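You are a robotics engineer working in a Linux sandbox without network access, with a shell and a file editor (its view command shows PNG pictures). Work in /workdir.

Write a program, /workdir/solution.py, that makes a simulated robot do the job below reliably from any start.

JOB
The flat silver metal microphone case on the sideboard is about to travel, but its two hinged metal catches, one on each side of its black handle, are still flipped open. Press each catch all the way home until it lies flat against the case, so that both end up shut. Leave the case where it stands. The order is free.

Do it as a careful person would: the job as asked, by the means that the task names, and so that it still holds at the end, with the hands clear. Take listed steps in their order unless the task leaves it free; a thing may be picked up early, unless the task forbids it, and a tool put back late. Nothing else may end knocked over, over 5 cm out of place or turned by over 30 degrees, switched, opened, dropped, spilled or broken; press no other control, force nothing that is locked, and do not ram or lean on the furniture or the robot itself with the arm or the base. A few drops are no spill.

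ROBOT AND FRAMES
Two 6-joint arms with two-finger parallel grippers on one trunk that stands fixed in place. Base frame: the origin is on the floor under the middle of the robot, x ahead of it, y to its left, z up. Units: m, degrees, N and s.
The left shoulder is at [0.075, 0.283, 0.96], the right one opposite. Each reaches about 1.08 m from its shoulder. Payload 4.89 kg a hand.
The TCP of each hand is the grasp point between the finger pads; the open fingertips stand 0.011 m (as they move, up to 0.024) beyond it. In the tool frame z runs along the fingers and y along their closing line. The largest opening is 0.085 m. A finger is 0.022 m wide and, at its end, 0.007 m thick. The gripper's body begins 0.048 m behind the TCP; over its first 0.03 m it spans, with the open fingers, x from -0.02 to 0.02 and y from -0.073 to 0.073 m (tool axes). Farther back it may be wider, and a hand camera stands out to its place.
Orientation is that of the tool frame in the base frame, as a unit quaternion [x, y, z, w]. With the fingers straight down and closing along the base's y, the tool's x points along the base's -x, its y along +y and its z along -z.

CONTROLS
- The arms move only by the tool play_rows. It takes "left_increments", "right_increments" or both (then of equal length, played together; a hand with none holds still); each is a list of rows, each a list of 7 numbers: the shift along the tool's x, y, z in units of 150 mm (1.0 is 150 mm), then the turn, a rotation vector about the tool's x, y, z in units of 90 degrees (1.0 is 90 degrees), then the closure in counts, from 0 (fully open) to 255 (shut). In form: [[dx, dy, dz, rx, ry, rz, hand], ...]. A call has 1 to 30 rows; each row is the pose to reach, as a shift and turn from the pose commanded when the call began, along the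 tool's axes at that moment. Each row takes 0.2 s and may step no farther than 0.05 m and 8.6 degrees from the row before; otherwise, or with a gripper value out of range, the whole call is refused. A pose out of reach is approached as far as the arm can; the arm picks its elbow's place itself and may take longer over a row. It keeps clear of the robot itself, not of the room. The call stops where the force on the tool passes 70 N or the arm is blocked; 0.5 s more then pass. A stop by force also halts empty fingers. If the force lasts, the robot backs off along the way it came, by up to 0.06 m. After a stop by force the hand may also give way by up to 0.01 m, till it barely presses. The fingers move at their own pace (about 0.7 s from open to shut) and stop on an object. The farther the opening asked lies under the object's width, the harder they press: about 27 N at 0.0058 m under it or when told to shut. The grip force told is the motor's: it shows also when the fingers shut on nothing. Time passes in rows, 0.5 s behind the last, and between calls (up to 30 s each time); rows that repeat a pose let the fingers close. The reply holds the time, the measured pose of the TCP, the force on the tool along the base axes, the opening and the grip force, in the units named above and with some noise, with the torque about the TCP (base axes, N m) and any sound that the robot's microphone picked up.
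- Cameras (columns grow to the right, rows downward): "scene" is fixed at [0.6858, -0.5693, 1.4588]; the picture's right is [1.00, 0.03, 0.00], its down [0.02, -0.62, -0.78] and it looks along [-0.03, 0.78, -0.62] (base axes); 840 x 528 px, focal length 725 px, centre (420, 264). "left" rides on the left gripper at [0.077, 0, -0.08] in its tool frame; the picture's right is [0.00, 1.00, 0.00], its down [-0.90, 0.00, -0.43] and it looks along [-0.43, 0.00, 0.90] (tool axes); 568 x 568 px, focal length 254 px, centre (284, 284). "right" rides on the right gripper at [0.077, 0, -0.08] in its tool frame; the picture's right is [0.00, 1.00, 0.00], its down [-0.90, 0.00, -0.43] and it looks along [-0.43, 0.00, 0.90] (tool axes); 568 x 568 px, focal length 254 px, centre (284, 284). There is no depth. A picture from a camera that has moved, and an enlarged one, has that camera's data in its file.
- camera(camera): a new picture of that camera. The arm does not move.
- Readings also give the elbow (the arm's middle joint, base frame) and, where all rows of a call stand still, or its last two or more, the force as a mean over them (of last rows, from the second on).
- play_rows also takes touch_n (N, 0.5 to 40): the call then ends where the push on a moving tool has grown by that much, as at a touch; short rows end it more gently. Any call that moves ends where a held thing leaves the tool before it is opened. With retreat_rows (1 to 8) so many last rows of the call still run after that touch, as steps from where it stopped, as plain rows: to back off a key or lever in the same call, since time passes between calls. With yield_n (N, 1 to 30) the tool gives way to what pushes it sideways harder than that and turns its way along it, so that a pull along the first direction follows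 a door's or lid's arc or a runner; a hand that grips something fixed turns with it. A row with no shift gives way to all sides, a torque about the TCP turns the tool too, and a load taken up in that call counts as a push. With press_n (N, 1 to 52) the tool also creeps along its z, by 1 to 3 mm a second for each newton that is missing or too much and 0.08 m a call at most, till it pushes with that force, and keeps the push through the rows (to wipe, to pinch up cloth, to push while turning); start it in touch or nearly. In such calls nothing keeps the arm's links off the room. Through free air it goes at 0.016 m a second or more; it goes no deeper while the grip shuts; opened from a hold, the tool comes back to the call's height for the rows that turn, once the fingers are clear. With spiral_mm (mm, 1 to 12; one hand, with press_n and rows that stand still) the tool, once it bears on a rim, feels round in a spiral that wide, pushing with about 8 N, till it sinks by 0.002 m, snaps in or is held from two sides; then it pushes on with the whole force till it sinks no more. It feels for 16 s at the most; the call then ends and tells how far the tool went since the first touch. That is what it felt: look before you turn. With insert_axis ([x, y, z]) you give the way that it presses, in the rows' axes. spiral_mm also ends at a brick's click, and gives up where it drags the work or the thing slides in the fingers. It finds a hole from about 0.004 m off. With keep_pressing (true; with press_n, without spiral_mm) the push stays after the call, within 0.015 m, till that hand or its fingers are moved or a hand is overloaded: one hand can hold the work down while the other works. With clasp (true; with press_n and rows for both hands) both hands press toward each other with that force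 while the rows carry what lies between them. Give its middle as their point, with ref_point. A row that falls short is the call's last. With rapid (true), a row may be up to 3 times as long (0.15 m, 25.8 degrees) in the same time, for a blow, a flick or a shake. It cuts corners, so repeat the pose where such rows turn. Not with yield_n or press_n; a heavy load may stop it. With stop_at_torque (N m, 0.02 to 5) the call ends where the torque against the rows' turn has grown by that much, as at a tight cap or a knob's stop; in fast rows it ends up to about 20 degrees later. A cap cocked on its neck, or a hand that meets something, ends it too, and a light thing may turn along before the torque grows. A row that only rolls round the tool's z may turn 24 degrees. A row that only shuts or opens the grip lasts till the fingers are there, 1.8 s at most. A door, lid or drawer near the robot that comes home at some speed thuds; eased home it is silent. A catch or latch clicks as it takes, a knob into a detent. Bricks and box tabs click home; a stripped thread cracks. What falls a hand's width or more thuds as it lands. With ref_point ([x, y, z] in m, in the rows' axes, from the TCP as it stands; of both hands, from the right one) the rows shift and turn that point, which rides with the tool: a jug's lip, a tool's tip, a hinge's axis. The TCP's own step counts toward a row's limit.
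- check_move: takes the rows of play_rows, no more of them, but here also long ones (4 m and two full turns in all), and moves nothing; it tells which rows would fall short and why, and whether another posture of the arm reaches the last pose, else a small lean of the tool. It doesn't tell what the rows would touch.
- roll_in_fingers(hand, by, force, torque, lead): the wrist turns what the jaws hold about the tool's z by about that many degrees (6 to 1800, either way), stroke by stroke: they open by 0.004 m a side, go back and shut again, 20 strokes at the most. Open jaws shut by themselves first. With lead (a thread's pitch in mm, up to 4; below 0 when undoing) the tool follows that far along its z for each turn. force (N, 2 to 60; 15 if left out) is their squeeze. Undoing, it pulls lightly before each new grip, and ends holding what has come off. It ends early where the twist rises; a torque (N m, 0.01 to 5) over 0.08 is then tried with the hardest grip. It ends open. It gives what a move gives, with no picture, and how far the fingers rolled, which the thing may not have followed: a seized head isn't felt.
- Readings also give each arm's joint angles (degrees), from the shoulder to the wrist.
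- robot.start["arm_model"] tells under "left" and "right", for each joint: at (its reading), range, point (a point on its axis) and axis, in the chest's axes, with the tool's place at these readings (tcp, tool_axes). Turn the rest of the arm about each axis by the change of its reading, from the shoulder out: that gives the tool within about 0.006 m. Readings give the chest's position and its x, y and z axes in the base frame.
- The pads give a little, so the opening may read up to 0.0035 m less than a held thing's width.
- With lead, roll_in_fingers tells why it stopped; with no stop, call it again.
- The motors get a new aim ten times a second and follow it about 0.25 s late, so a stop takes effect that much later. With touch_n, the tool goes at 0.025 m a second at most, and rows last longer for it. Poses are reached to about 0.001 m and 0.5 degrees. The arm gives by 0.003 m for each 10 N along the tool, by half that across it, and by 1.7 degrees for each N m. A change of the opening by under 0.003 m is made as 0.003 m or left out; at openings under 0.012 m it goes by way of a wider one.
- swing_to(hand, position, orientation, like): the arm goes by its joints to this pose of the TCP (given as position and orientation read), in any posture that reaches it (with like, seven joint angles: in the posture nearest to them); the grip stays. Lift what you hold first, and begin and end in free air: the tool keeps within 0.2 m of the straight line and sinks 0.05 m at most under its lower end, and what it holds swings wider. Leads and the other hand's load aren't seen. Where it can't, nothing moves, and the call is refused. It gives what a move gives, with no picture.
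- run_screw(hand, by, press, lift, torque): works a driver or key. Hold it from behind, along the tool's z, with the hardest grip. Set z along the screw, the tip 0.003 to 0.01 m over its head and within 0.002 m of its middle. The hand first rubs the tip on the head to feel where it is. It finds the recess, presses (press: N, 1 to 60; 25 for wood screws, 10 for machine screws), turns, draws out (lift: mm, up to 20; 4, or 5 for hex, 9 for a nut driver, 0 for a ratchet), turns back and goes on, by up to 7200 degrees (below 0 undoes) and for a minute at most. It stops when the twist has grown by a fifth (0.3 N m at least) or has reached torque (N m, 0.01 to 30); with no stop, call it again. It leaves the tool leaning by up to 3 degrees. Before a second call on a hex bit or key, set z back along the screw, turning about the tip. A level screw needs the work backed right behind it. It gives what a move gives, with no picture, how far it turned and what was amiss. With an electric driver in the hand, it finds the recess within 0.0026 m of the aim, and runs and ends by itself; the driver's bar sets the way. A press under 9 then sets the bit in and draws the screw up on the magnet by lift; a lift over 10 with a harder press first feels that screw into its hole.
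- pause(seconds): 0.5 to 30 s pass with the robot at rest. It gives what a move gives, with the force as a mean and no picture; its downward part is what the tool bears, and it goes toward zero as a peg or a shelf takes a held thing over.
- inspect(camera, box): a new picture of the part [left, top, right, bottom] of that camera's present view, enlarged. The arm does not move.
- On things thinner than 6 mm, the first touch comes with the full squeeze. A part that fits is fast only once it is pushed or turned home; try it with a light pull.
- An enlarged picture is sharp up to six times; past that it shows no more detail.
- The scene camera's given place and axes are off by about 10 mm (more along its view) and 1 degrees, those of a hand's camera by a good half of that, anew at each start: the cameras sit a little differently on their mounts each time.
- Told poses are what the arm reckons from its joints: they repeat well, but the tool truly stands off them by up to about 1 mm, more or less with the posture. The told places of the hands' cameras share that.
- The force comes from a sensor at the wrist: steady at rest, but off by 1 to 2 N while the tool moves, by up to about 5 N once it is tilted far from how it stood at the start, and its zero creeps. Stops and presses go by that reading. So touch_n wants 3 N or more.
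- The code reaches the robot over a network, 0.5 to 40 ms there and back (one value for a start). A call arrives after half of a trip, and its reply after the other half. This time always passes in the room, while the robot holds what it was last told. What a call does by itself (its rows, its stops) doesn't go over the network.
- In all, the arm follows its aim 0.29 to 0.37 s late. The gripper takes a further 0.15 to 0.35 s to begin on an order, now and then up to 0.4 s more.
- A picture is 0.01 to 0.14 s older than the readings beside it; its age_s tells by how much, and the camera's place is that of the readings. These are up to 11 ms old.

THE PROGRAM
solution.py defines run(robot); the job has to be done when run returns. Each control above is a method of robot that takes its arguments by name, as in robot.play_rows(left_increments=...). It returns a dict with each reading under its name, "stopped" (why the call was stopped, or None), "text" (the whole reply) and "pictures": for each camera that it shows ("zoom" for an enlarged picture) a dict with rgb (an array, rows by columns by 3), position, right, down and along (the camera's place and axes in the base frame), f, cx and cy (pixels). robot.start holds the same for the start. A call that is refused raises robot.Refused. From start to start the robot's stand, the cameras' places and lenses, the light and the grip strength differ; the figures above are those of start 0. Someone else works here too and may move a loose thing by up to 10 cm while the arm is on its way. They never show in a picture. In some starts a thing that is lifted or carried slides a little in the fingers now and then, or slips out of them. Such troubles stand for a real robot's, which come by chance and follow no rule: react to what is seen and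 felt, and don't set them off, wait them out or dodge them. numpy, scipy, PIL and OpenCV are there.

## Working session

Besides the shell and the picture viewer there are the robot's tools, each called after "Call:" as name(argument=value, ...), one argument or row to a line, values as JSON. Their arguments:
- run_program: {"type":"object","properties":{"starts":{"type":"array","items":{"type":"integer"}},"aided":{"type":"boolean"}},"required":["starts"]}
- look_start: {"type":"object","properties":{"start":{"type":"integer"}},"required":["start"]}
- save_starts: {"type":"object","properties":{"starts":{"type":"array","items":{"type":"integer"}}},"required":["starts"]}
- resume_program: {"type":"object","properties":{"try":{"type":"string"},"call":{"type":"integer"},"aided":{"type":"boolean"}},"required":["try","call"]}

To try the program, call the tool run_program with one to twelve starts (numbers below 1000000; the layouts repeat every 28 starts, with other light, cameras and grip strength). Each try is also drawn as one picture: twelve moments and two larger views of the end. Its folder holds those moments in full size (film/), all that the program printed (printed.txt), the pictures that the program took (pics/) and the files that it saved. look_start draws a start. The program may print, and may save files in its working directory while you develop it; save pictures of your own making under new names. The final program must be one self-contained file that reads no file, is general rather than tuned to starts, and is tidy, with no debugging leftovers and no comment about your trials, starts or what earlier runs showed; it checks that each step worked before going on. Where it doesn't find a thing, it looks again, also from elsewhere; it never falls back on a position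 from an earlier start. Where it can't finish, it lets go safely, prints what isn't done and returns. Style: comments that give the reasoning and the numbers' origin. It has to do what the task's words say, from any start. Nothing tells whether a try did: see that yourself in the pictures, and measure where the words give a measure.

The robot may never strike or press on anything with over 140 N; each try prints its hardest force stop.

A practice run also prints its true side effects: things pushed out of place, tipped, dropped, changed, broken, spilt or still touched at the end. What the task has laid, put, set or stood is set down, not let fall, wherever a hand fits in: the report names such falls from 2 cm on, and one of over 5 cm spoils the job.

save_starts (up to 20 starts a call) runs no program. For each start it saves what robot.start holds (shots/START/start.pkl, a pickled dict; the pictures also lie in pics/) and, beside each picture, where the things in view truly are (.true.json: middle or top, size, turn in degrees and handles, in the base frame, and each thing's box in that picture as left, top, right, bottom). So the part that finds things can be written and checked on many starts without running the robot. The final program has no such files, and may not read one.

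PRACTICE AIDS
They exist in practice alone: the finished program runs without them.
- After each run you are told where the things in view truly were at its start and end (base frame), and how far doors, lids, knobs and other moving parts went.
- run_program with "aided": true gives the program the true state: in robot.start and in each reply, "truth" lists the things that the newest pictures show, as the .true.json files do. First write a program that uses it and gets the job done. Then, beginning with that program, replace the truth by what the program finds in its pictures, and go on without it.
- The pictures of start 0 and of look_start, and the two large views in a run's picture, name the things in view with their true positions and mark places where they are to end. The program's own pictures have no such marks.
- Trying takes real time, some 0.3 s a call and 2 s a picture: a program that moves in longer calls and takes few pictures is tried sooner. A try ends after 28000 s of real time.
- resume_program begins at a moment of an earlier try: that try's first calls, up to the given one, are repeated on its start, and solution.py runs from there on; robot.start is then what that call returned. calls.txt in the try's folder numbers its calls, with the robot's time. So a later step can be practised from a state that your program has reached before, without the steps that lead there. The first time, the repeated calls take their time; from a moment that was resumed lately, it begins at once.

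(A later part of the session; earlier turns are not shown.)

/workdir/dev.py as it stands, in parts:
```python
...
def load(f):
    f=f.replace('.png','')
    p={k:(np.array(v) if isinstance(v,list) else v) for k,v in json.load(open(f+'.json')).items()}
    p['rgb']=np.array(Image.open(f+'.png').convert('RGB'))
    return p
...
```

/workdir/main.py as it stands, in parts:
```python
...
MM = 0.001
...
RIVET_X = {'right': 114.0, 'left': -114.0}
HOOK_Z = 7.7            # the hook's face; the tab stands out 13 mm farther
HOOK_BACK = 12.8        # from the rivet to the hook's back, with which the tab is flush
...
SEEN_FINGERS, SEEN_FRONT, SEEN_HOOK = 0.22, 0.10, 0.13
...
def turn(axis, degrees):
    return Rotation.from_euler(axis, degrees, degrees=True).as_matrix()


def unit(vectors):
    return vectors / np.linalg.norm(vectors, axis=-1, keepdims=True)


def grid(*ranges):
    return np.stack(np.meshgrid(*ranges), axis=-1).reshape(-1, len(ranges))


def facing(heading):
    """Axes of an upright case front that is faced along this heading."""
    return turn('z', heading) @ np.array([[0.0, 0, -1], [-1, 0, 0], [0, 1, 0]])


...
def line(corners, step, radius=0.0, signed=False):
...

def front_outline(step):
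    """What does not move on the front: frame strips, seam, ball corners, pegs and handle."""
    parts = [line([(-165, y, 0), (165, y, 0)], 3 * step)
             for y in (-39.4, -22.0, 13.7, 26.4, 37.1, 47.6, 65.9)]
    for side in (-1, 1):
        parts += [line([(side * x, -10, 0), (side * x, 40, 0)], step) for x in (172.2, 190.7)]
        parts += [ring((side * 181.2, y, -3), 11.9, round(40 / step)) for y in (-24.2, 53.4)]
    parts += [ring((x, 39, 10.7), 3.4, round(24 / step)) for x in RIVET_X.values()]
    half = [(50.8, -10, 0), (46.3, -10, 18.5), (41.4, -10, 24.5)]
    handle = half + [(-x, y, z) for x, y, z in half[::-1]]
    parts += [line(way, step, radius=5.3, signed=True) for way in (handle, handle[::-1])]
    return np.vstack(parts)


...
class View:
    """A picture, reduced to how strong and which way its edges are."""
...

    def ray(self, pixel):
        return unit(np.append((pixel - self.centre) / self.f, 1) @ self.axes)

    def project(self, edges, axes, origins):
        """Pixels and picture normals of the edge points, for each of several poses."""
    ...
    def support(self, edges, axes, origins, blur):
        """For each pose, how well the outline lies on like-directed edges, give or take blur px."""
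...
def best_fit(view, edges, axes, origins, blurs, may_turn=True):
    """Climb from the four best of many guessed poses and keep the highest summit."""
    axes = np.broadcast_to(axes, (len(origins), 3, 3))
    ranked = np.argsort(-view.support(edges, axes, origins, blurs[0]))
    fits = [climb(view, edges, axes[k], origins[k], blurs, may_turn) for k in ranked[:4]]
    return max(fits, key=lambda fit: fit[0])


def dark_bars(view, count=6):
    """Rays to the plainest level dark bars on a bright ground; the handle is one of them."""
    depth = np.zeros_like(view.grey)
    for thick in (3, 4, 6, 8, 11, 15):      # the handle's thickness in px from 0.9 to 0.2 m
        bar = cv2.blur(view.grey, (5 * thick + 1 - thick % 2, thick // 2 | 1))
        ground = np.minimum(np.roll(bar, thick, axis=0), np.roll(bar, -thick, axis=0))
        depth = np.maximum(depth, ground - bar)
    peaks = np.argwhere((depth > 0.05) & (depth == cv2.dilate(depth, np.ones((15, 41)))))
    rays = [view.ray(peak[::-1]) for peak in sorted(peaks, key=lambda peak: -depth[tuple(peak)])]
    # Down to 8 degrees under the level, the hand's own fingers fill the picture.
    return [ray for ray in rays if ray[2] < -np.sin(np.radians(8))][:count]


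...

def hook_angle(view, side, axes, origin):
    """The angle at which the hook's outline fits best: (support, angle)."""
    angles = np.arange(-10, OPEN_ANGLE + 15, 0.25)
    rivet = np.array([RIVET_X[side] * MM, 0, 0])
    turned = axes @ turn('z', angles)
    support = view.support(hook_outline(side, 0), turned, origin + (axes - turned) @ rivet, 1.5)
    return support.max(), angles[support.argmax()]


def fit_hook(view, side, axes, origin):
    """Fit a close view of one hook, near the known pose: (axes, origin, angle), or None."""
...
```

```bash
cd /workdir && nproc && cat > ds.py <<'EOF'
import pickle,numpy as np,glob
import main as S
def runs(pat=('runs/008*','runs/009*')):
    out=[]
    for p in pat:
        for d in sorted(glob.glob(p)):
            data,T,me=pickle.load(open(d+'/data.pkl','rb'))
            piv={k:np.array(T[f'microphone case {k} catch']['pivot']) for k in ('left','right')}
            axes=S.facing(0)@S.turn('x',-1.75)@S.turn('z',0.3)
            origin=(piv['left']+piv['right'])/2-axes[:,2]*0.007
            out.append((d,data,piv,me,axes,origin))
    return out
def err(a,o,piv,k): return ((o+a@[S.RIVET_X[k]*.001,0,.007]-piv[k])*1000).round(1)
EOF
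cat > t6.py <<'EOF'
import os; os.environ['OMP_NUM_THREADS']='1'
from ds import *
from multiprocessing import Pool
import cv2; cv2.setNumThreads(1)
def f(r):
    d,data,piv,me,A,O=r; s=d+'\n'
    for tag,h,pic,rep in data:
        v=S.View(pic,me[h])
        if tag.startswith('survey'):
            sh=S.grid(np.arange(-20,21,2.),np.arange(-20,21,2.),(-10,0,10))*.001
            sup,a,o=S.best_fit(v,S.front_outline(3),A,O+sh@A.T,(2,1))
            bars=S.dark_bars(v,100)
            H=o+a@[0,-.01,.0245]; r0=S.unit(H-v.place); dist=np.linalg.norm(H-v.place)
            rank=[i for i,b in enumerate(bars) if abs((b-r0)@a[:,1])*dist<0.006 and np.linalg.norm(b-r0)*dist<0.035]
            e=S.front_outline(3)
            s+=f'  {tag} {sup:.3f} handle {v.support(e[e[:,7]>0],a[None],o[None],1)[0]:.3f} rank {rank} of {len(bars)} {err(a,o,piv,"left")} {err(a,o,piv,"right")}\n'
        if tag.startswith('hook'):
            k=tag.split()[2]
            r=S.fit_hook(v,k,A,O)
            if r is None: s+=f'  {tag} NONE\n'; continue
            a,o,ang=r
            s+=f'  {tag} {ang} {S.hook_angle(v,k,a,o)[0]:.3f} {err(a,o,piv,k)} {S.Rotation.from_matrix(A.T@a).as_rotvec(True).round(1)}\n'
    return s
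with Pool() as p:
    for s in p.imap(f,runs()): print(s,end='')
EOF
time python3 t6.py
```

```text
2
runs/008_start24
  survey 0 0.247 handle 0.515 rank [15] of 100 [-2.   0.3  1.9] [-2.4  0.3  0.7]
  survey 1 0.213 handle 0.445 rank [10] of 93 [ 2.  -0.4  1.3] [ 0.3 -0.4  2. ]
  survey 2 0.185 handle 0.465 rank [] of 100 [-0.3 -0.4  1.6] [-0.4 -0.4  0.7]
  survey 3 0.183 handle 0.461 rank [] of 69 [ 7.2 -3.6 -1.9] [ 3.7 -3.6 -0. ]
  hook left left 69.75 0.300 [-0.1 -0.5  0.8] [ 1.   0.1 -0. ]
  hook left right 70.25 0.254 [ 0.1 -0.5  1. ] [0.8 0.1 0. ]
  hook right left 70.0 0.290 [-0.7  0.1  0.5] [ 0.5  0.4 -0.4]
  hook right right 70.0 0.323 [-1.   0.4  1. ] [ 0.4  0.1 -0.3]
runs/008_start3
  survey 0 0.257 handle 0.517 rank [12] of 100 [-0.8 -4.8 -0.9] [-2.4 -4.8  0.1]
  survey 1 0.226 handle 0.467 rank [6] of 100 [ 3.2 -4.3  3.7] [-0.8 -4.2  6.2]
  survey 2 0.180 handle 0.465 rank [] of 84 [ 6.9 -2.4 -5.4] [ 8.1 -2.4 -7. ]
  survey 3 0.182 handle 0.408 rank [] of 82 [ 2.8 -7.1  4.2] [-1.3 -7.1  6.5]
  hook left left 70.0 0.259 [ 0.4 -1.9  2.1] [ 1.4 -0.3  0.2]
  hook left right 70.25 0.283 [ 0.6 -2.   1.8] [ 1.2 -0.5  0.3]
  hook right left 70.0 0.306 [-0.7 -1.2 -0.1] [0.  0.  0.2]
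  hook right right 70.25 0.322 [-1.2 -1.7 -0.1] [ 0.1 -0.3  0.4]
runs/008_start4
  survey 0 0.228 handle 0.512 rank [12] of 89 [-0.9 -2.9  0.6] [-3.3 -2.9  2. ]
  survey 1 0.181 handle 0.463 rank [3] of 82 [ 2.6  1.1 -7. ] [-2.6  1.1 -7. ]
  survey 2 0.180 handle 0.499 rank [5] of 98 [ 5.3 -1.9 -2.5] [ 9.5 -1.9 -4.8]
  survey 3 0.179 handle 0.479 rank [] of 67 [ 2.6 -0.7 -9. ] [ -0.6  -0.7 -12.7]
  hook left left 70.5 0.251 [-2.8  1.   0.1] [ 0.3 -0.1 -0.7]
  hook left right 70.25 0.258 [-2.   1.   0.2] [ 0.1 -0.1 -0.7]
  hook right left 70.25 0.274 [-1.1 -0.2  0.8] [ 0.3 -0.   0.1]
  hook right right 70.0 0.302 [-1.  -0.8  0.9] [ 0.4 -0.2  0.2]
runs/009_start10
  survey 0 0.229 handle 0.526 rank [11] of 100 [-1.4 -0.7  1.7] [-0.6 -0.7  1.2]
  survey 1 0.196 handle 0.441 rank [14] of 95 [ 3.  -0.   0.8] [0.8 0.  2.2]
  survey 2 0.175 handle 0.488 rank [] of 98 [ 4.7  2.2 -1.1] [ 9.7  2.3 -4.9]
  survey 3 0.182 handle 0.447 rank [] of 84 [ 5.3 -2.5  0.5] [ 3.7 -2.5  0.5]
  hook left left 70.0 0.251 [-0.6 -0.   1.5] [ 1.2 -0.1  0. ]
  hook left right 70.25 0.273 [-0.   0.   1.4] [ 0.7  0.1 -0. ]
  hook right left 70.0 0.273 [ 0.2 -0.2  0.2] [ 0.4  0.3 -0. ]
  hook right right 70.0 0.304 [ 0.2 -0.5  0.5] [0.5 0.2 0.1]
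runs/009_start11
  survey 0 0.240 handle 0.494 rank [12] of 100 [ 1.  -1.1  2.9] [ 0.9 -1.   5.1]
  survey 1 0.225 handle 0.485 rank [] of 100 [-0.3  4.8  0.3] [ 1.2  4.8 -2.4]
  survey 2 0.188 handle 0.484 rank [] of 100 [5.1 2.5 0.9] [ 8.8  2.5 -0.3]
  survey 3 0.188 handle 0.464 rank [] of 77 [ 3.4  5.7 -2.4] [ 4.5  5.7 -4.4]
  hook left left 69.5 0.289 [-0.7  1.3 -0.2] [ 0.9  0.5 -0.5]
  hook left right 70.25 0.253 [-0.3  0.9 -0.1] [ 0.5  0.6 -0.6]
  hook right left 70.0 0.291 [ 1.5 -0.9  0.9] [0.9 0.7 0.2]
  hook right right 70.25 0.301 [ 0.5 -1.   1. ] [1.  0.4 0.4]
runs/009_start13
  survey 0 0.244 handle 0.479 rank [20] of 100 [-0.2 -2.   1.5] [-0.8 -2.   1.9]
  survey 1 0.203 handle 0.478 rank [8] of 92 [0.9 2.5 1.1] [0.4 2.5 2.7]
  survey 2 0.181 handle 0.486 rank [] of 100 [ 0.9 -4.2  2.2] [ 0.3 -4.2  2.6]
  survey 3 0.188 handle 0.484 rank [] of 71 [10.  -4.  -5.6] [ 7.5 -4.  -2.7]
  hook left left 69.75 0.270 [-2.1  0.6  1.7] [1.  0.5 0.2]
  hook left right 70.5 0.252 [-1.5  0.4  2. ] [0.9 0.5 0.2]
  hook right left 70.0 0.306 [-0.4 -1.3  0.5] [ 0.6  0.1 -0. ]
  hook right right 70.25 0.321 [-0.4 -1.3  0.6] [ 0.5 -0.   0.1]
runs/009_start14
  survey 0 0.235 handle 0.447 rank [14] of 100 [-1.7 -0.4 -1.5] [-3.1 -0.4 -0.6]
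  survey 1 0.200 handle 0.384 rank [] of 100 [ 3.  -3.7  0.6] [-0.4 -3.6  3.6]
  survey 2 0.176 handle 0.454 rank [] of 100 [ 1.9 -0.1 -2.5] [ 6.2 -0.  -5.1]
  survey 3 0.176 handle 0.391 rank [] of 88 [ 2.  -6.5  1.7] [-0.6 -6.5  3.6]
  hook left left 70.25 0.245 [ 0.5 -1.3  0.9] [ 1.  -0.1  0.3]
  hook left right 70.25 0.250 [ 1.3 -1.5  0.8] [ 0.5 -0.2  0.4]
  hook right left 70.0 0.276 [-1.1  0.1 -0.6] [ 0.1  0.4 -0.1]
  hook right right 70.25 0.320 [-0.9  0.1 -0.3] [0.1 0.1 0. ]
runs/009_start15
  survey 0 0.235 handle 0.501 rank [11] of 94 [-3.5  1.   1.3] [-1.2  1.  -0.3]
  survey 1 0.206 handle 0.472 rank [] of 100 [ 1.4 -1.4  0.3] [-0.2 -1.4  2.5]
  survey 2 0.183 handle 0.495 rank [] of 90 [1.4 4.1 0.1] [ 5.8  4.2 -2.9]
  survey 3 0.183 handle 0.492 rank [] of 89 [ 8.4 -7.  -2.5] [ 5.4 -7.   0.3]
  hook left left 70.25 0.260 [-0.5 -1.   0.6] [0.7 0.2 0.4]
  hook left right 70.5 0.257 [-0.5 -0.9  0.6] [0.4 0.2 0.4]
  hook right left 69.75 0.310 [-1.5  1.1  0.4] [ 0.6  0.4 -0.2]
  hook right right 70.0 0.307 [-1.   0.9  0.6] [ 0.2  0.4 -0.1]
runs/009_start16
  survey 0 0.240 handle 0.468 rank [14] of 100 [ 0.5 -1.2 -0.3] [-2.9 -1.2  0.1]
  survey 1 0.181 handle 0.464 rank [8, 11] of 87 [ 0.7 -0.3 -1.9] [-1.7 -0.3 -0.6]
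  survey 2 0.182 handle 0.466 rank [9] of 100 [ 4.   0.1 -0.1] [ 7.7  0.2 -4.3]
  survey 3 0.174 handle 0.464 rank [] of 65 [ 9.  -8.6 -6.5] [ 4.3 -8.5 -5.3]
  hook left left 70.75 0.230 [-1.8 -0.9  0.6] [ 0.6 -0.   0. ]
  hook left right 70.5 0.239 [-1.3 -1.   0.9] [ 0.2 -0.   0.1]
  hook right left 70.25 0.260 [-0.2 -0.6  0. ] [ 0.6 -0.  -0.3]
  hook right right 69.75 0.315 [-0.3 -0.8 -0.1] [ 0.2 -0.3 -0.2]
runs/009_start17
  survey 0 0.242 handle 0.511 rank [10] of 100 [-3.   1.6  1.6] [0.7 1.6 0.3]
  survey 1 0.208 handle 0.491 rank [12] of 83 [ 0.6 -2.3 -0.5] [-2.9 -2.3  1.9]
  survey 2 0.178 handle 0.469 rank [] of 95 [-2.4  2.8  0.4] [-0.5  2.8  0. ]
  survey 3 0.181 handle 0.485 rank [] of 62 [ 1.5 -4.1  0.8] [-0. -4.  3.]
  hook left left 70.25 0.257 [-1.1 -0.9  0.7] [0.6 0.1 0.4]
  hook left right 70.25 0.244 [-0.9 -1.   0.9] [ 0.3 -0.   0.4]
  hook right left 70.0 0.290 [0.  0.3 0.2] [ 0.7  0.8 -0.1]
  hook right right 70.0 0.296 [-0.1  0.2 -0. ] [0.5 0.7 0. ]
runs/009_start18
  survey 0 0.252 handle 0.503 rank [15] of 100 [-0.8 -1.7 -0.1] [-1.4 -1.7 -1.1]
  survey 1 0.198 handle 0.461 rank [11, 12] of 91 [2.3 3.4 0.8] [2.1 3.4 1.7]
  survey 2 0.186 handle 0.471 rank [] of 97 [ 1.1 -3.8  0.2] [ 0.4 -3.8 -0. ]
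  survey 3 0.178 handle 0.485 rank [] of 73 [7.1 0.3 0.1] [7.3 0.3 1.5]
  hook left left 69.75 0.291 [-0.6  1.4  0.9] [1.  0.6 0.1]
  hook left right 70.5 0.260 [-0.1  1.3  0.8] [0.8 0.5 0.1]
  hook right left 69.75 0.289 [-0.4 -0.4 -0. ] [ 0.3 -0.  -0.2]
  hook right right 70.25 0.313 [-0.4 -0.4  0.2] [ 0.2 -0.1 -0.2]
runs/009_start19
  survey 0 0.239 handle 0.509 rank [13] of 90 [-3.6  1.3  0.4] [-2.   1.3 -1.4]
  survey 1 0.219 handle 0.483 rank [8] of 93 [2.3 3.7 0.4] [ 2.3  3.7 -1. ]
  survey 2 0.181 handle 0.476 rank [] of 94 [-2.3  3.3 -0.1] [ 2.4  3.4 -3.7]
  survey 3 0.188 handle 0.478 rank [] of 73 [ 7.7  2.3 -2.6] [ 7.7  2.4 -3.1]
  hook left left 69.75 0.287 [0.  1.  0.5] [ 0.9  0.6 -0.4]
  hook left right 70.5 0.244 [0.2 1.  0.6] [ 0.5  0.5 -0.4]
  hook right left 69.75 0.301 [-1.4  0.6 -0.1] [ 0.3  0.5 -0.4]
  hook right right 70.25 0.305 [-0.9  0.4 -0.4] [ 0.1  0.3 -0.3]
runs/009_start20
  survey 0 0.242 handle 0.505 rank [13] of 100 [-1.6 -1.4  2.2] [-1.2 -1.4  1.6]
  survey 1 0.222 handle 0.467 rank [9] of 97 [ 0.4  3.3 -1.9] [ 0.9  3.3 -1.9]
  survey 2 0.200 handle 0.503 rank [] of 95 [ 3.1 -0.6  0.2] [ 3.6 -0.6 -0.2]
  survey 3 0.190 handle 0.468 rank [] of 70 [ 7.2  0.7 -5.1] [ 6.3  0.7 -4.6]
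  hook left left 69.75 0.295 [-1.1  0.8  0. ] [ 0.5  0.6 -0.1]
  hook left right 70.25 0.269 [-0.7  0.7  0. ] [ 0.2  0.5 -0.1]
  hook right left 69.75 0.309 [-0.9 -0.3  0.6] [ 0.5  0.2 -0. ]
  hook right right 70.0 0.291 [-1.4 -0.5  1. ] [ 0.5 -0.   0.1]
runs/009_start8
  survey 0 0.236 handle 0.512 rank [12] of 100 [-1.  -0.6  1.1] [-0.4 -0.6 -1. ]
  survey 1 0.210 handle 0.485 rank [] of 92 [ 1.  -3.9 -0.1] [-4.6 -3.9  0.7]
  survey 2 0.185 handle 0.482 rank [] of 98 [ 0.8 -0.5 -0.2] [ 2.5 -0.5 -2.3]
  survey 3 0.182 handle 0.475 rank [] of 70 [ 2.8 -8.1 -2.3] [-3.5 -8.  -1.9]
  hook left left 70.25 0.266 [-1.1 -1.1  1.2] [ 1.  -0.9 -0.1]
  hook left right 70.5 0.236 [-0.9 -1.3  1. ] [ 0.5 -0.7 -0.2]
  hook right left 69.75 0.298 [-0.2  0.3  0.6] [ 0.3  0.3 -0.3]
  hook right right 70.0 0.332 [-0.7  0.5  0.7] [ 0.2  0.1 -0.2]
runs/009_start9
  survey 0 0.240 handle 0.481 rank [11] of 96 [-2.1 -4.5 -1.5] [-2.1 -4.5  0. ]
  survey 1 0.217 handle 0.456 rank [10] of 97 [ 1.2  3.4 -0.2] [3.7 3.4 0. ]
  survey 2 0.169 handle 0.447 rank [] of 80 [ 4.8 -2.7 -7.4] [ 6.1 -2.7 -7. ]
  survey 3 0.190 handle 0.426 rank [] of 74 [ 7.4  1.1 -1.8] [ 8.9  1.2 -1.4]
  hook left left 70.0 0.248 [-0.9  0.8  0.2] [ 0.9  0.9 -0.1]
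  hook left right 70.25 0.261 [0.2 0.9 0. ] [ 0.4  0.8 -0. ]
  hook right left 70.0 0.296 [-0.7 -1.9 -0.1] [0.1 0.1 0.5]
  hook right right 70.0 0.290 [-0.6 -2.1 -0.2] [-0.1 -0.1  0.7]
real	0m23.497s
user	0m41.843s
sys	0m0.836s
```

```bash
cd /workdir && cat > t7.py <<'EOF'
from ds import *
import cv2
from PIL import Image
ims=[]
for d,data,piv,me,A,O in runs()[3:9]:
    for tag,h,pic,rep in data:
        if tag.startswith('survey'):
            v=S.View(pic,me[h])
            c=v.project(S.line([(0,0,0),(1,0,0)],1),A[None],O[None])[0][0,0].astype(int)
            crop=pic['rgb'][c[1]-35:c[1]+35,c[0]-80:c[0]+80][::-1,::-1]
            ims.append(cv2.resize(crop,None,fx=3,fy=3,interpolation=cv2.INTER_NEAREST))
Image.fromarray(np.vstack([np.hstack(ims[i:i+4]) for i in range(0,len(ims),4)])).save('v.png')
EOF
python3 t7.py
```

```text
(no output)
```

View /workdir/v.png

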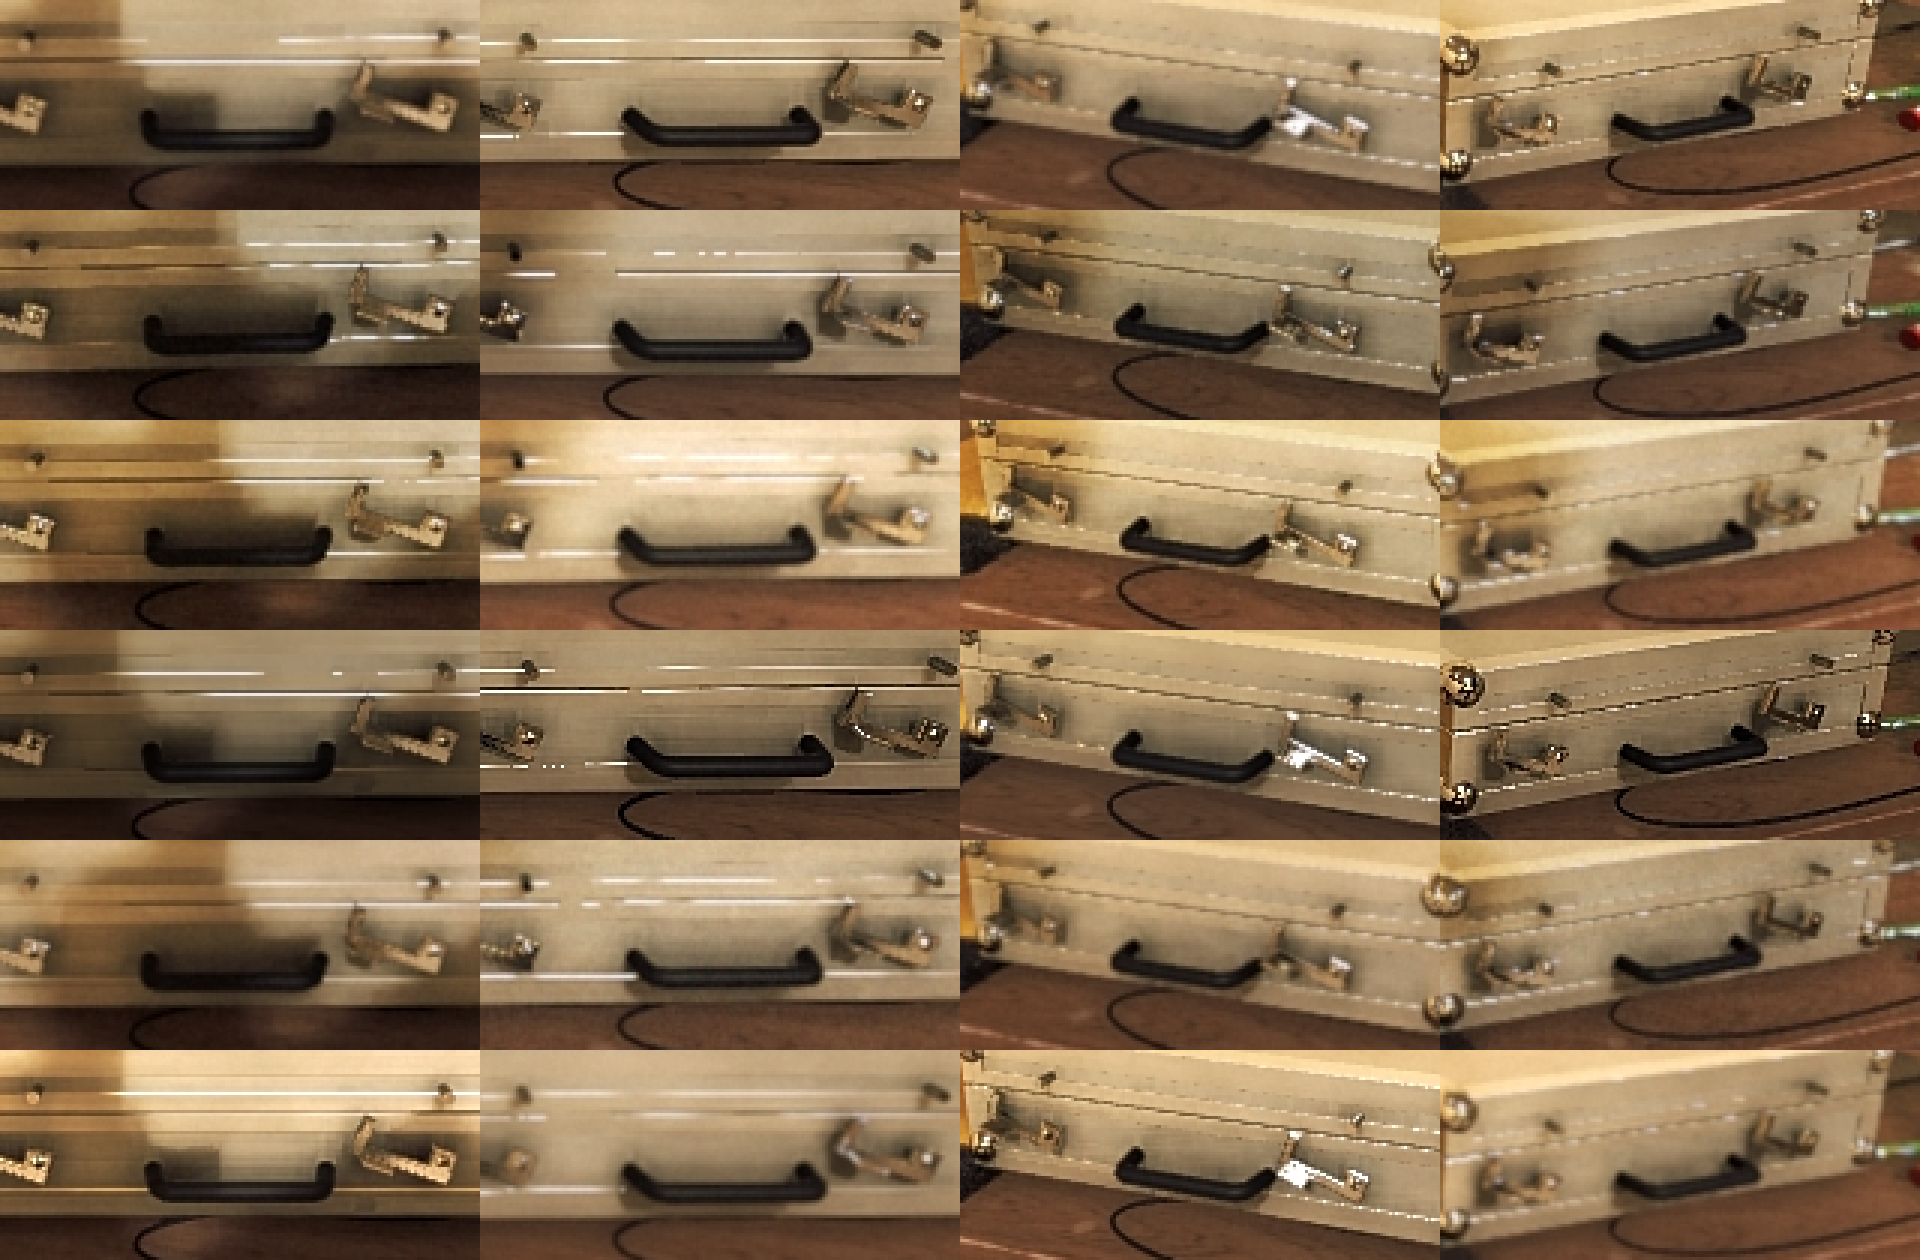

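```bash
cd /workdir && cat > t8.py <<'EOF'
from ds import *
import cv2
from PIL import Image
ims=[]
for d,data,piv,me,A,O in runs()[3:4]:
    for tag,h,pic,rep in data:
        if tag in('survey 0','survey 2'):
            view=v=S.View(pic,me[h])
            depth = np.zeros_like(view.grey)
            for thick in (3, 4, 6, 8, 11, 15):
                bar = cv2.blur(view.grey, (5 * thick + 1 - thick % 2, thick // 2 | 1))
                ground = np.minimum(np.roll(bar, thick, axis=0), np.roll(bar, -thick, axis=0))
                depth = np.maximum(depth, ground - bar)
            im=pic['rgb'].copy()
            for i,r in enumerate(S.dark_bars(v,15)):
                q=v.axes@r; p=(v.centre+v.f*q[:2]/q[2]).astype(int); cv2.putText(im,str(i),tuple(p.tolist()),0,.4,(0,255,255)); cv2.circle(im,tuple(p.tolist()),2,(0,255,0))
            ims+=[im,np.dstack([np.clip(depth*300,0,255).astype(np.uint8)]*3)]
Image.fromarray(np.vstack([np.hstack(ims[i:i+2]) for i in range(0,len(ims),2)])).save('v.png')
EOF
python3 t8.py
```

```text
(no output)
```

View /workdir/v.png

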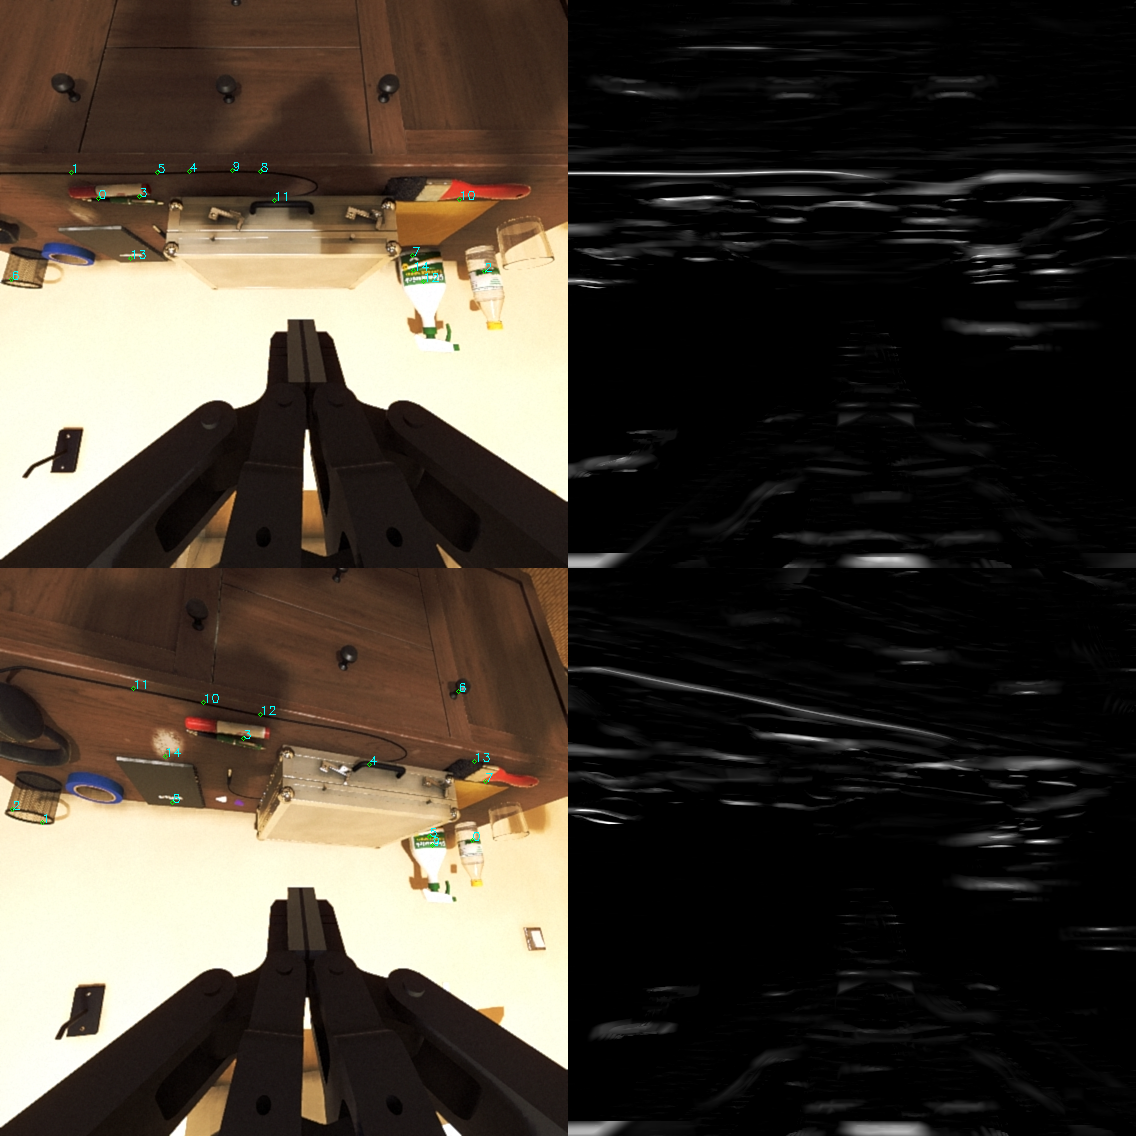

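```bash
cd /workdir && python3 - <<'EOF'
s=open('main.py').read()
a=s.index('def dark_bars'); b=s.index('def hook_angle')
new='''def poses_behind(view, rays, distances, headings):
    """All poses that put the handle's middle on one of these rays."""
    ray, distance, heading = grid(np.arange(len(rays)), distances, headings, indexing='ij').T
    axes = facing(heading)
    return axes, view.place + distance[:, None] * rays[ray.astype(int)] - axes @ HANDLE_MIDDLE


def handle_rays(view, count=4):
    """Rays to the places in the picture that look most like the handle's middle."""
    # Only the crests of level dark bars come into question.
    darkness = np.zeros_like(view.grey)
    for thick in (3, 4, 6, 8, 11, 15):      # the handle's thickness in px from 0.9 to 0.2 m
        bar = cv2.blur(view.grey, (2 * thick + 1, thick // 2 | 1))
        ground = np.minimum(np.roll(bar, thick, axis=0), np.roll(bar, -thick, axis=0))
        darkness = np.maximum(darkness, ground - bar)
    crests = (darkness > 0.15) & (darkness == cv2.dilate(darkness, np.ones((5, 1))))
    pixels = np.argwhere(crests[:, ::3])[:, ::-1] * [3, 1]
    # Cords and pens are dark bars as well, but lack the handle's legs.
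    rays = view.rays(pixels)
    poses = poses_behind(view, rays, np.geomspace(0.2, 0.9, 20), (-40, -20, 0, 20, 40))
    likeness = view.support(handle_outline(12), *poses, 2).reshape(len(rays), -1).max(axis=1)
    chosen = []
    for k in np.argsort(-likeness):
        if len(chosen) < count and all(np.linalg.norm(pixels[k] - pixels[chosen], axis=1) > 10):
            chosen.append(k)
    return rays[chosen]


def search_front(view):
    """Look for the case anywhere in the picture: its pose, or None."""
    best = (SEEN_FRONT, None, None)
    for ray in handle_rays(view):
        near = unit(ray + grid(np.arange(-4, 5), (-1, 0, 1), (0,)) @ view.axes / view.f)
        poses = poses_behind(view, near, np.geomspace(0.2, 0.9, 50), np.arange(-48, 49, 6))
        _, *pose = best_fit(view, front_outline(8), *poses, (2,))
        best = max(best, climb(view, front_outline(3), *pose, (2, 1)), key=lambda fit: fit[0])
    return None if best[1] is None else best[1:]


'''
s=s[:a]+new+s[b:]
s=s.replace('''def grid(*ranges):
    return np.stack(np.meshgrid(*ranges), axis=-1)''','''def grid(*ranges):
    return np.stack(np.meshgrid(*ranges, indexing='ij'), axis=-1)''').replace("headings, indexing='ij').T","headings).T")
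s=s.replace('''    def ray(self, pixel):
        return unit(np.append((pixel - self.centre) / self.f, 1) @ self.axes)''','''    def rays(self, pixels):
        return unit((pixels - self.centre) / self.f @ self.axes[:2] + self.axes[2])''')
s=s.replace('''    half = [(50.8, -10, 0), (46.3, -10, 18.5), (41.4, -10, 24.5)]
    handle = half + [(-x, y, z) for x, y, z in half[::-1]]
    parts += [line(way, step, radius=5.3, signed=True) for way in (handle, handle[::-1])]
    return np.vstack(parts)
''','''    return np.vstack([*parts, handle_outline(step)])
''')
s=s.replace('''def front_outline(step):''','''def handle_outline(step):
    """Both sides of the black bow. Its legs tell it from other bars, so they get more points."""
    leg = np.array([(50.8, -10, 0), (46.3, -10, 18.5), (41.4, -10, 24.5)])
    other_leg = leg[::-1] * [-1, 1, 1]
    pieces = ((leg, step / 2), (np.array([leg[-1], other_leg[0]]), step), (other_leg, step / 2))
    return np.vstack([line(corners[::way], apart, radius=5.3, signed=True)
                      for corners, apart in pieces for way in (1, -1)])


def front_outline(step):''')
s=s.replace("HOOK_Z = 7.7 ","HANDLE_MIDDLE = np.array([0.0, -10.0, 24.5]) * MM\nHOOK_Z = 7.7 ")
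open('main.py','w').write(s)
EOF
cat > t9.py <<'EOF'
import os; os.environ['OMP_NUM_THREADS']='1'
from ds import *
from multiprocessing import Pool
import cv2,time; cv2.setNumThreads(1)
oc=S.climb; rec=[]
def climb(v,e,a,o,b,m=True):
    r=oc(v,e,a,o,b,m)
    if b==(2,1): rec.append(r)
    return r
S.climb=climb
def f(r):
    d,data,piv,me,A,O=r; s=d+'\n'
    for tag,h,pic,rep in data:
        v=S.View(pic,me[h])
        if tag.startswith('survey'):
            rec.clear(); t=time.time()
            pose=S.search_front(v)
            s+=f'  {tag} {time.time()-t:.1f}s '
            for sup,a,o in rec:
                e=max(np.abs(err(a,o,piv,k)).max() for k in piv)
                s+=f' | {"OK" if e<16 else "--"} {sup:.3f} h{v.support(S.handle_outline(3),a[None],o[None],1)[0]:.2f} {e:4.0f}'
            s+='\n'
    return s
with Pool() as p:
    for s in p.imap(f,runs()): print(s,end='')
EOF
time python3 t9.py
```

```text
runs/008_start24
  survey 0 3.4s  | OK 0.266 h0.52    2 | -- 0.124 h0.39  347 | -- 0.136 h0.21   24 | -- 0.156 h0.24   19
  survey 1 3.2s  | -- 0.141 h0.33  773 | -- 0.135 h0.44  324 | -- 0.104 h0.35  433 | -- 0.132 h0.42  350
  survey 2 3.2s  | OK 0.210 h0.50    6 | -- 0.214 h0.55  438 | -- 0.081 h0.30  225 | -- 0.112 h0.32  282
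  survey 3 3.2s  | OK 0.207 h0.48   10 | -- 0.169 h0.25  307 | -- 0.116 h0.42  251 | -- 0.111 h0.32  210
runs/008_start3
  survey 0 3.3s  | OK 0.274 h0.51    5 | -- 0.081 h0.28  294 | -- 0.118 h0.37  339 | -- 0.129 h0.40  178
  survey 1 3.2s  | OK 0.243 h0.47    6 | -- 0.079 h0.23  219 | -- 0.099 h0.27  456 | -- 0.107 h0.41  382
  survey 2 3.1s  | OK 0.204 h0.48   10 | -- 0.128 h0.35  271 | -- 0.110 h0.33  282 | -- 0.095 h0.25  252
  survey 3 3.2s  | OK 0.204 h0.44    8 | -- 0.125 h0.27  220 | -- 0.155 h0.55  432 | -- 0.199 h0.23  232
runs/008_start4
  survey 0 3.2s  | -- 0.110 h0.35  323 | OK 0.248 h0.51    3 | -- 0.124 h0.32  124 | -- 0.093 h0.26  116
  survey 1 3.3s  | OK 0.202 h0.47    7 | -- 0.179 h0.41  817 | -- 0.112 h0.38  248 | -- 0.102 h0.36  373
  survey 2 3.1s  | OK 0.206 h0.52   11 | -- 0.122 h0.38  280 | -- 0.198 h0.53  481 | -- 0.167 h0.60  318
  survey 3 3.1s  | OK 0.202 h0.50   15 | -- 0.073 h0.26  826 | -- 0.117 h0.43  394 | -- 0.066 h0.22  467
runs/009_start10
  survey 0 3.2s  | -- 0.099 h0.28  328 | OK 0.249 h0.52    2 | -- 0.091 h0.27  125 | -- 0.123 h0.40  169
  survey 1 3.1s  | OK 0.217 h0.46    3 | -- 0.155 h0.34  826 | -- 0.108 h0.38  358 | -- 0.069 h0.18  157
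  survey 2 3.1s  | OK 0.201 h0.50   10 | -- 0.129 h0.41  273 | -- 0.109 h0.33  264 | -- 0.125 h0.39  236
  survey 3 3.1s  | OK 0.207 h0.48    3 | -- 0.126 h0.39  294 | -- 0.138 h0.41  323 | -- 0.088 h0.28  239
runs/009_start11
  survey 0 3.9s  | OK 0.258 h0.50    5 | -- 0.116 h0.35  309 | -- 0.119 h0.40  177 | -- 0.140 h0.43  103
  survey 1 3.3s  | OK 0.246 h0.49    5 | -- 0.108 h0.34  158 | -- 0.247 h-0.00 14841 | -- 0.072 h0.10  183
  survey 2 3.2s  | OK 0.212 h0.50    8 | -- 0.220 h0.56  445 | -- 0.140 h0.42  264 | -- 0.095 h0.33  240
  survey 3 3.3s  | OK 0.212 h0.49    6 | -- 0.251 h0.24  316 | -- 0.101 h0.30  243 | -- 0.066 h0.22  247
runs/009_start13
  survey 0 3.6s  | OK 0.261 h0.49    2 | -- 0.099 h0.25  130 | -- 0.125 h0.35  302 | -- 0.125 h0.38  175
  survey 1 3.3s  | -- 0.130 h0.42  396 | -- 0.075 h0.17  262 | -- 0.095 h0.25   55 | -- 0.117 h0.33  171
  survey 2 3.2s  | OK 0.206 h0.51    6 | -- 0.204 h0.53  434 | -- 0.138 h0.43  266 | -- 0.096 h0.32  234
  survey 3 3.2s  | OK 0.212 h0.50   11 | -- 0.110 h0.33  171 | -- 0.217 h0.12  433 | -- 0.109 h0.35  215
runs/009_start14
  survey 0 3.4s  | -- 0.108 h0.33  325 | -- 0.090 h0.24  119 | -- 0.107 h0.35  345 | -- 0.084 h0.24  119
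  survey 1 3.4s  | -- 0.180 h0.33  824 | OK 0.218 h0.41    4 | -- 0.085 h0.29  103 | -- 0.102 h0.35  370
  survey 2 3.5s  | OK 0.201 h0.48    6 | -- 0.222 h0.55  483 | -- 0.165 h0.62  282 | -- 0.174 h0.61  315
  survey 3 3.2s  | -- 0.106 h0.40  958 | OK 0.200 h0.43    7 | -- 0.134 h0.21  382 | -- 0.098 h0.40  910
runs/009_start15
  survey 0 3.3s  | OK 0.254 h0.50    3 | -- 0.145 h0.40  118 | -- 0.110 h0.31  101 | -- 0.095 h0.24  128
  survey 1 3.3s  | OK 0.227 h0.49    2 | -- 0.109 h0.38  272 | -- 0.076 h0.24  288 | -- 0.090 h0.26   98
  survey 2 3.2s  | OK 0.208 h0.51    8 | -- 0.089 h0.31  226 | -- 0.197 h0.51  438 | -- 0.120 h0.36  270
  survey 3 3.2s  | OK 0.208 h0.51   10 | -- 0.137 h0.43  159 | -- 0.120 h0.41  267 | -- 0.070 h0.19  228
runs/009_start16
  survey 0 3.3s  | -- 0.107 h0.30  321 | OK 0.259 h0.48    2 | -- 0.087 h0.25  122 | -- 0.084 h0.27  131
  survey 1 3.3s  | OK 0.202 h0.47    2 | -- 0.168 h0.54  364 | -- 0.095 h0.32  227 | -- 0.100 h0.33  224
  survey 2 3.2s  | OK 0.208 h0.49    8 | -- 0.226 h0.53  487 | -- 0.111 h0.35  274 | -- 0.066 h0.18  242
  survey 3 3.2s  | OK 0.198 h0.48    9 | -- 0.097 h0.40  904 | -- 0.108 h0.41  387 | -- 0.067 h0.21  486
runs/009_start17
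  survey 0 3.3s  | OK 0.262 h0.52    3 | -- 0.111 h0.36  298 | -- 0.131 h0.36  107 | -- 0.080 h0.25  232
  survey 1 3.1s  | OK 0.229 h0.50    3 | -- 0.170 h0.38  791 | -- 0.095 h0.23  240 | -- 0.083 h0.25  288
  survey 2 3.3s  | OK 0.203 h0.49    5 | -- 0.237 h0.56  438 | -- 0.136 h0.40  260 | -- 0.082 h0.21  210
  survey 3 3.2s  | OK 0.206 h0.50    8 | -- 0.113 h0.26  268 | -- 0.115 h0.41  139 | -- 0.128 h0.44  150
runs/009_start18
  survey 0 3.3s  | OK 0.271 h0.51    2 | -- 0.104 h0.31  315 | -- 0.146 h0.23   20 | -- 0.080 h0.24  330
  survey 1 3.2s  | OK 0.220 h0.48    3 | -- 0.114 h0.33  156 | -- 0.086 h0.29  292 | -- 0.147 h0.38  817
  survey 2 3.3s  | OK 0.209 h0.49    4 | -- 0.213 h0.54  440 | -- 0.085 h0.26  214 | -- 0.109 h0.33  278
  survey 3 3.1s  | OK 0.203 h0.50   15 | -- 0.133 h0.45  149 | -- 0.109 h0.29  288 | -- 0.141 h0.45  378
runs/009_start19
  survey 0 3.3s  | OK 0.258 h0.51    4 | -- 0.110 h0.34  311 | -- 0.123 h0.39  270 | -- 0.097 h0.24  127
  survey 1 3.2s  | OK 0.240 h0.50    4 | -- 0.100 h0.26  230 | -- 0.104 h0.32  158 | -- 0.142 h0.37  816
  survey 2 3.2s  | OK 0.204 h0.49    5 | -- 0.196 h0.53  440 | -- 0.112 h0.34  269 | -- 0.113 h0.32  229
  survey 3 3.5s  | OK 0.213 h0.50    7 | -- 0.132 h0.42  156 | -- 0.112 h0.25  234 | -- 0.136 h0.50  180
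runs/009_start20
  survey 0 3.4s  | OK 0.260 h0.51    2 | -- 0.075 h0.23  128 | -- 0.090 h0.24  246 | -- 0.130 h0.47  197
  survey 1 3.4s  | -- 0.109 h0.33  245 | -- 0.087 h0.26  278 | -- 0.143 h0.29  818 | -- 0.131 h0.36  241
  survey 2 3.2s  | OK 0.223 h0.52    6 | -- 0.204 h0.54  437 | -- 0.098 h0.36  227 | -- 0.113 h0.35  271
  survey 3 3.2s  | OK 0.214 h0.49    8 | -- 0.135 h0.43  170 | -- 0.112 h0.37  210 | -- 0.123 h0.29  231
runs/009_start8
  survey 0 3.2s  | OK 0.255 h0.51    1 | -- 0.110 h0.33  281 | -- 0.145 h0.41  112 | -- 0.100 h0.26  119
  survey 1 3.2s  | -- 0.087 h0.28  248 | -- 0.142 h0.32  794 | -- 0.093 h0.24   61 | -- 0.121 h0.42  295
  survey 2 3.2s  | OK 0.209 h0.50    7 | -- 0.224 h0.53  443 | -- 0.122 h0.35  273 | -- 0.077 h0.30  229
  survey 3 3.1s  | OK 0.206 h0.49   10 | -- 0.214 h0.17  348 | -- 0.085 h0.29  234 | -- 0.099 h0.24  280
runs/009_start9
  survey 0 3.2s  | OK 0.256 h0.48    4 | -- 0.136 h0.41  238 | -- 0.113 h0.32  325 | -- 0.127 h0.34   94
  survey 1 3.1s  | -- 0.124 h0.45  395 | -- 0.076 h0.24  337 | -- 0.083 h0.24  245 | -- 0.103 h0.32  461
  survey 2 3.1s  | OK 0.192 h0.46   10 | -- 0.118 h0.33  272 | -- 0.206 h0.53  456 | -- 0.119 h0.33  273
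  survey 3 3.2s  | OK 0.212 h0.45    9 | -- 0.220 h0.17  325 | -- 0.139 h0.46  269 | -- 0.108 h0.24  231
real	1m45.355s
user	3m14.725s
sys	0m0.456s
```

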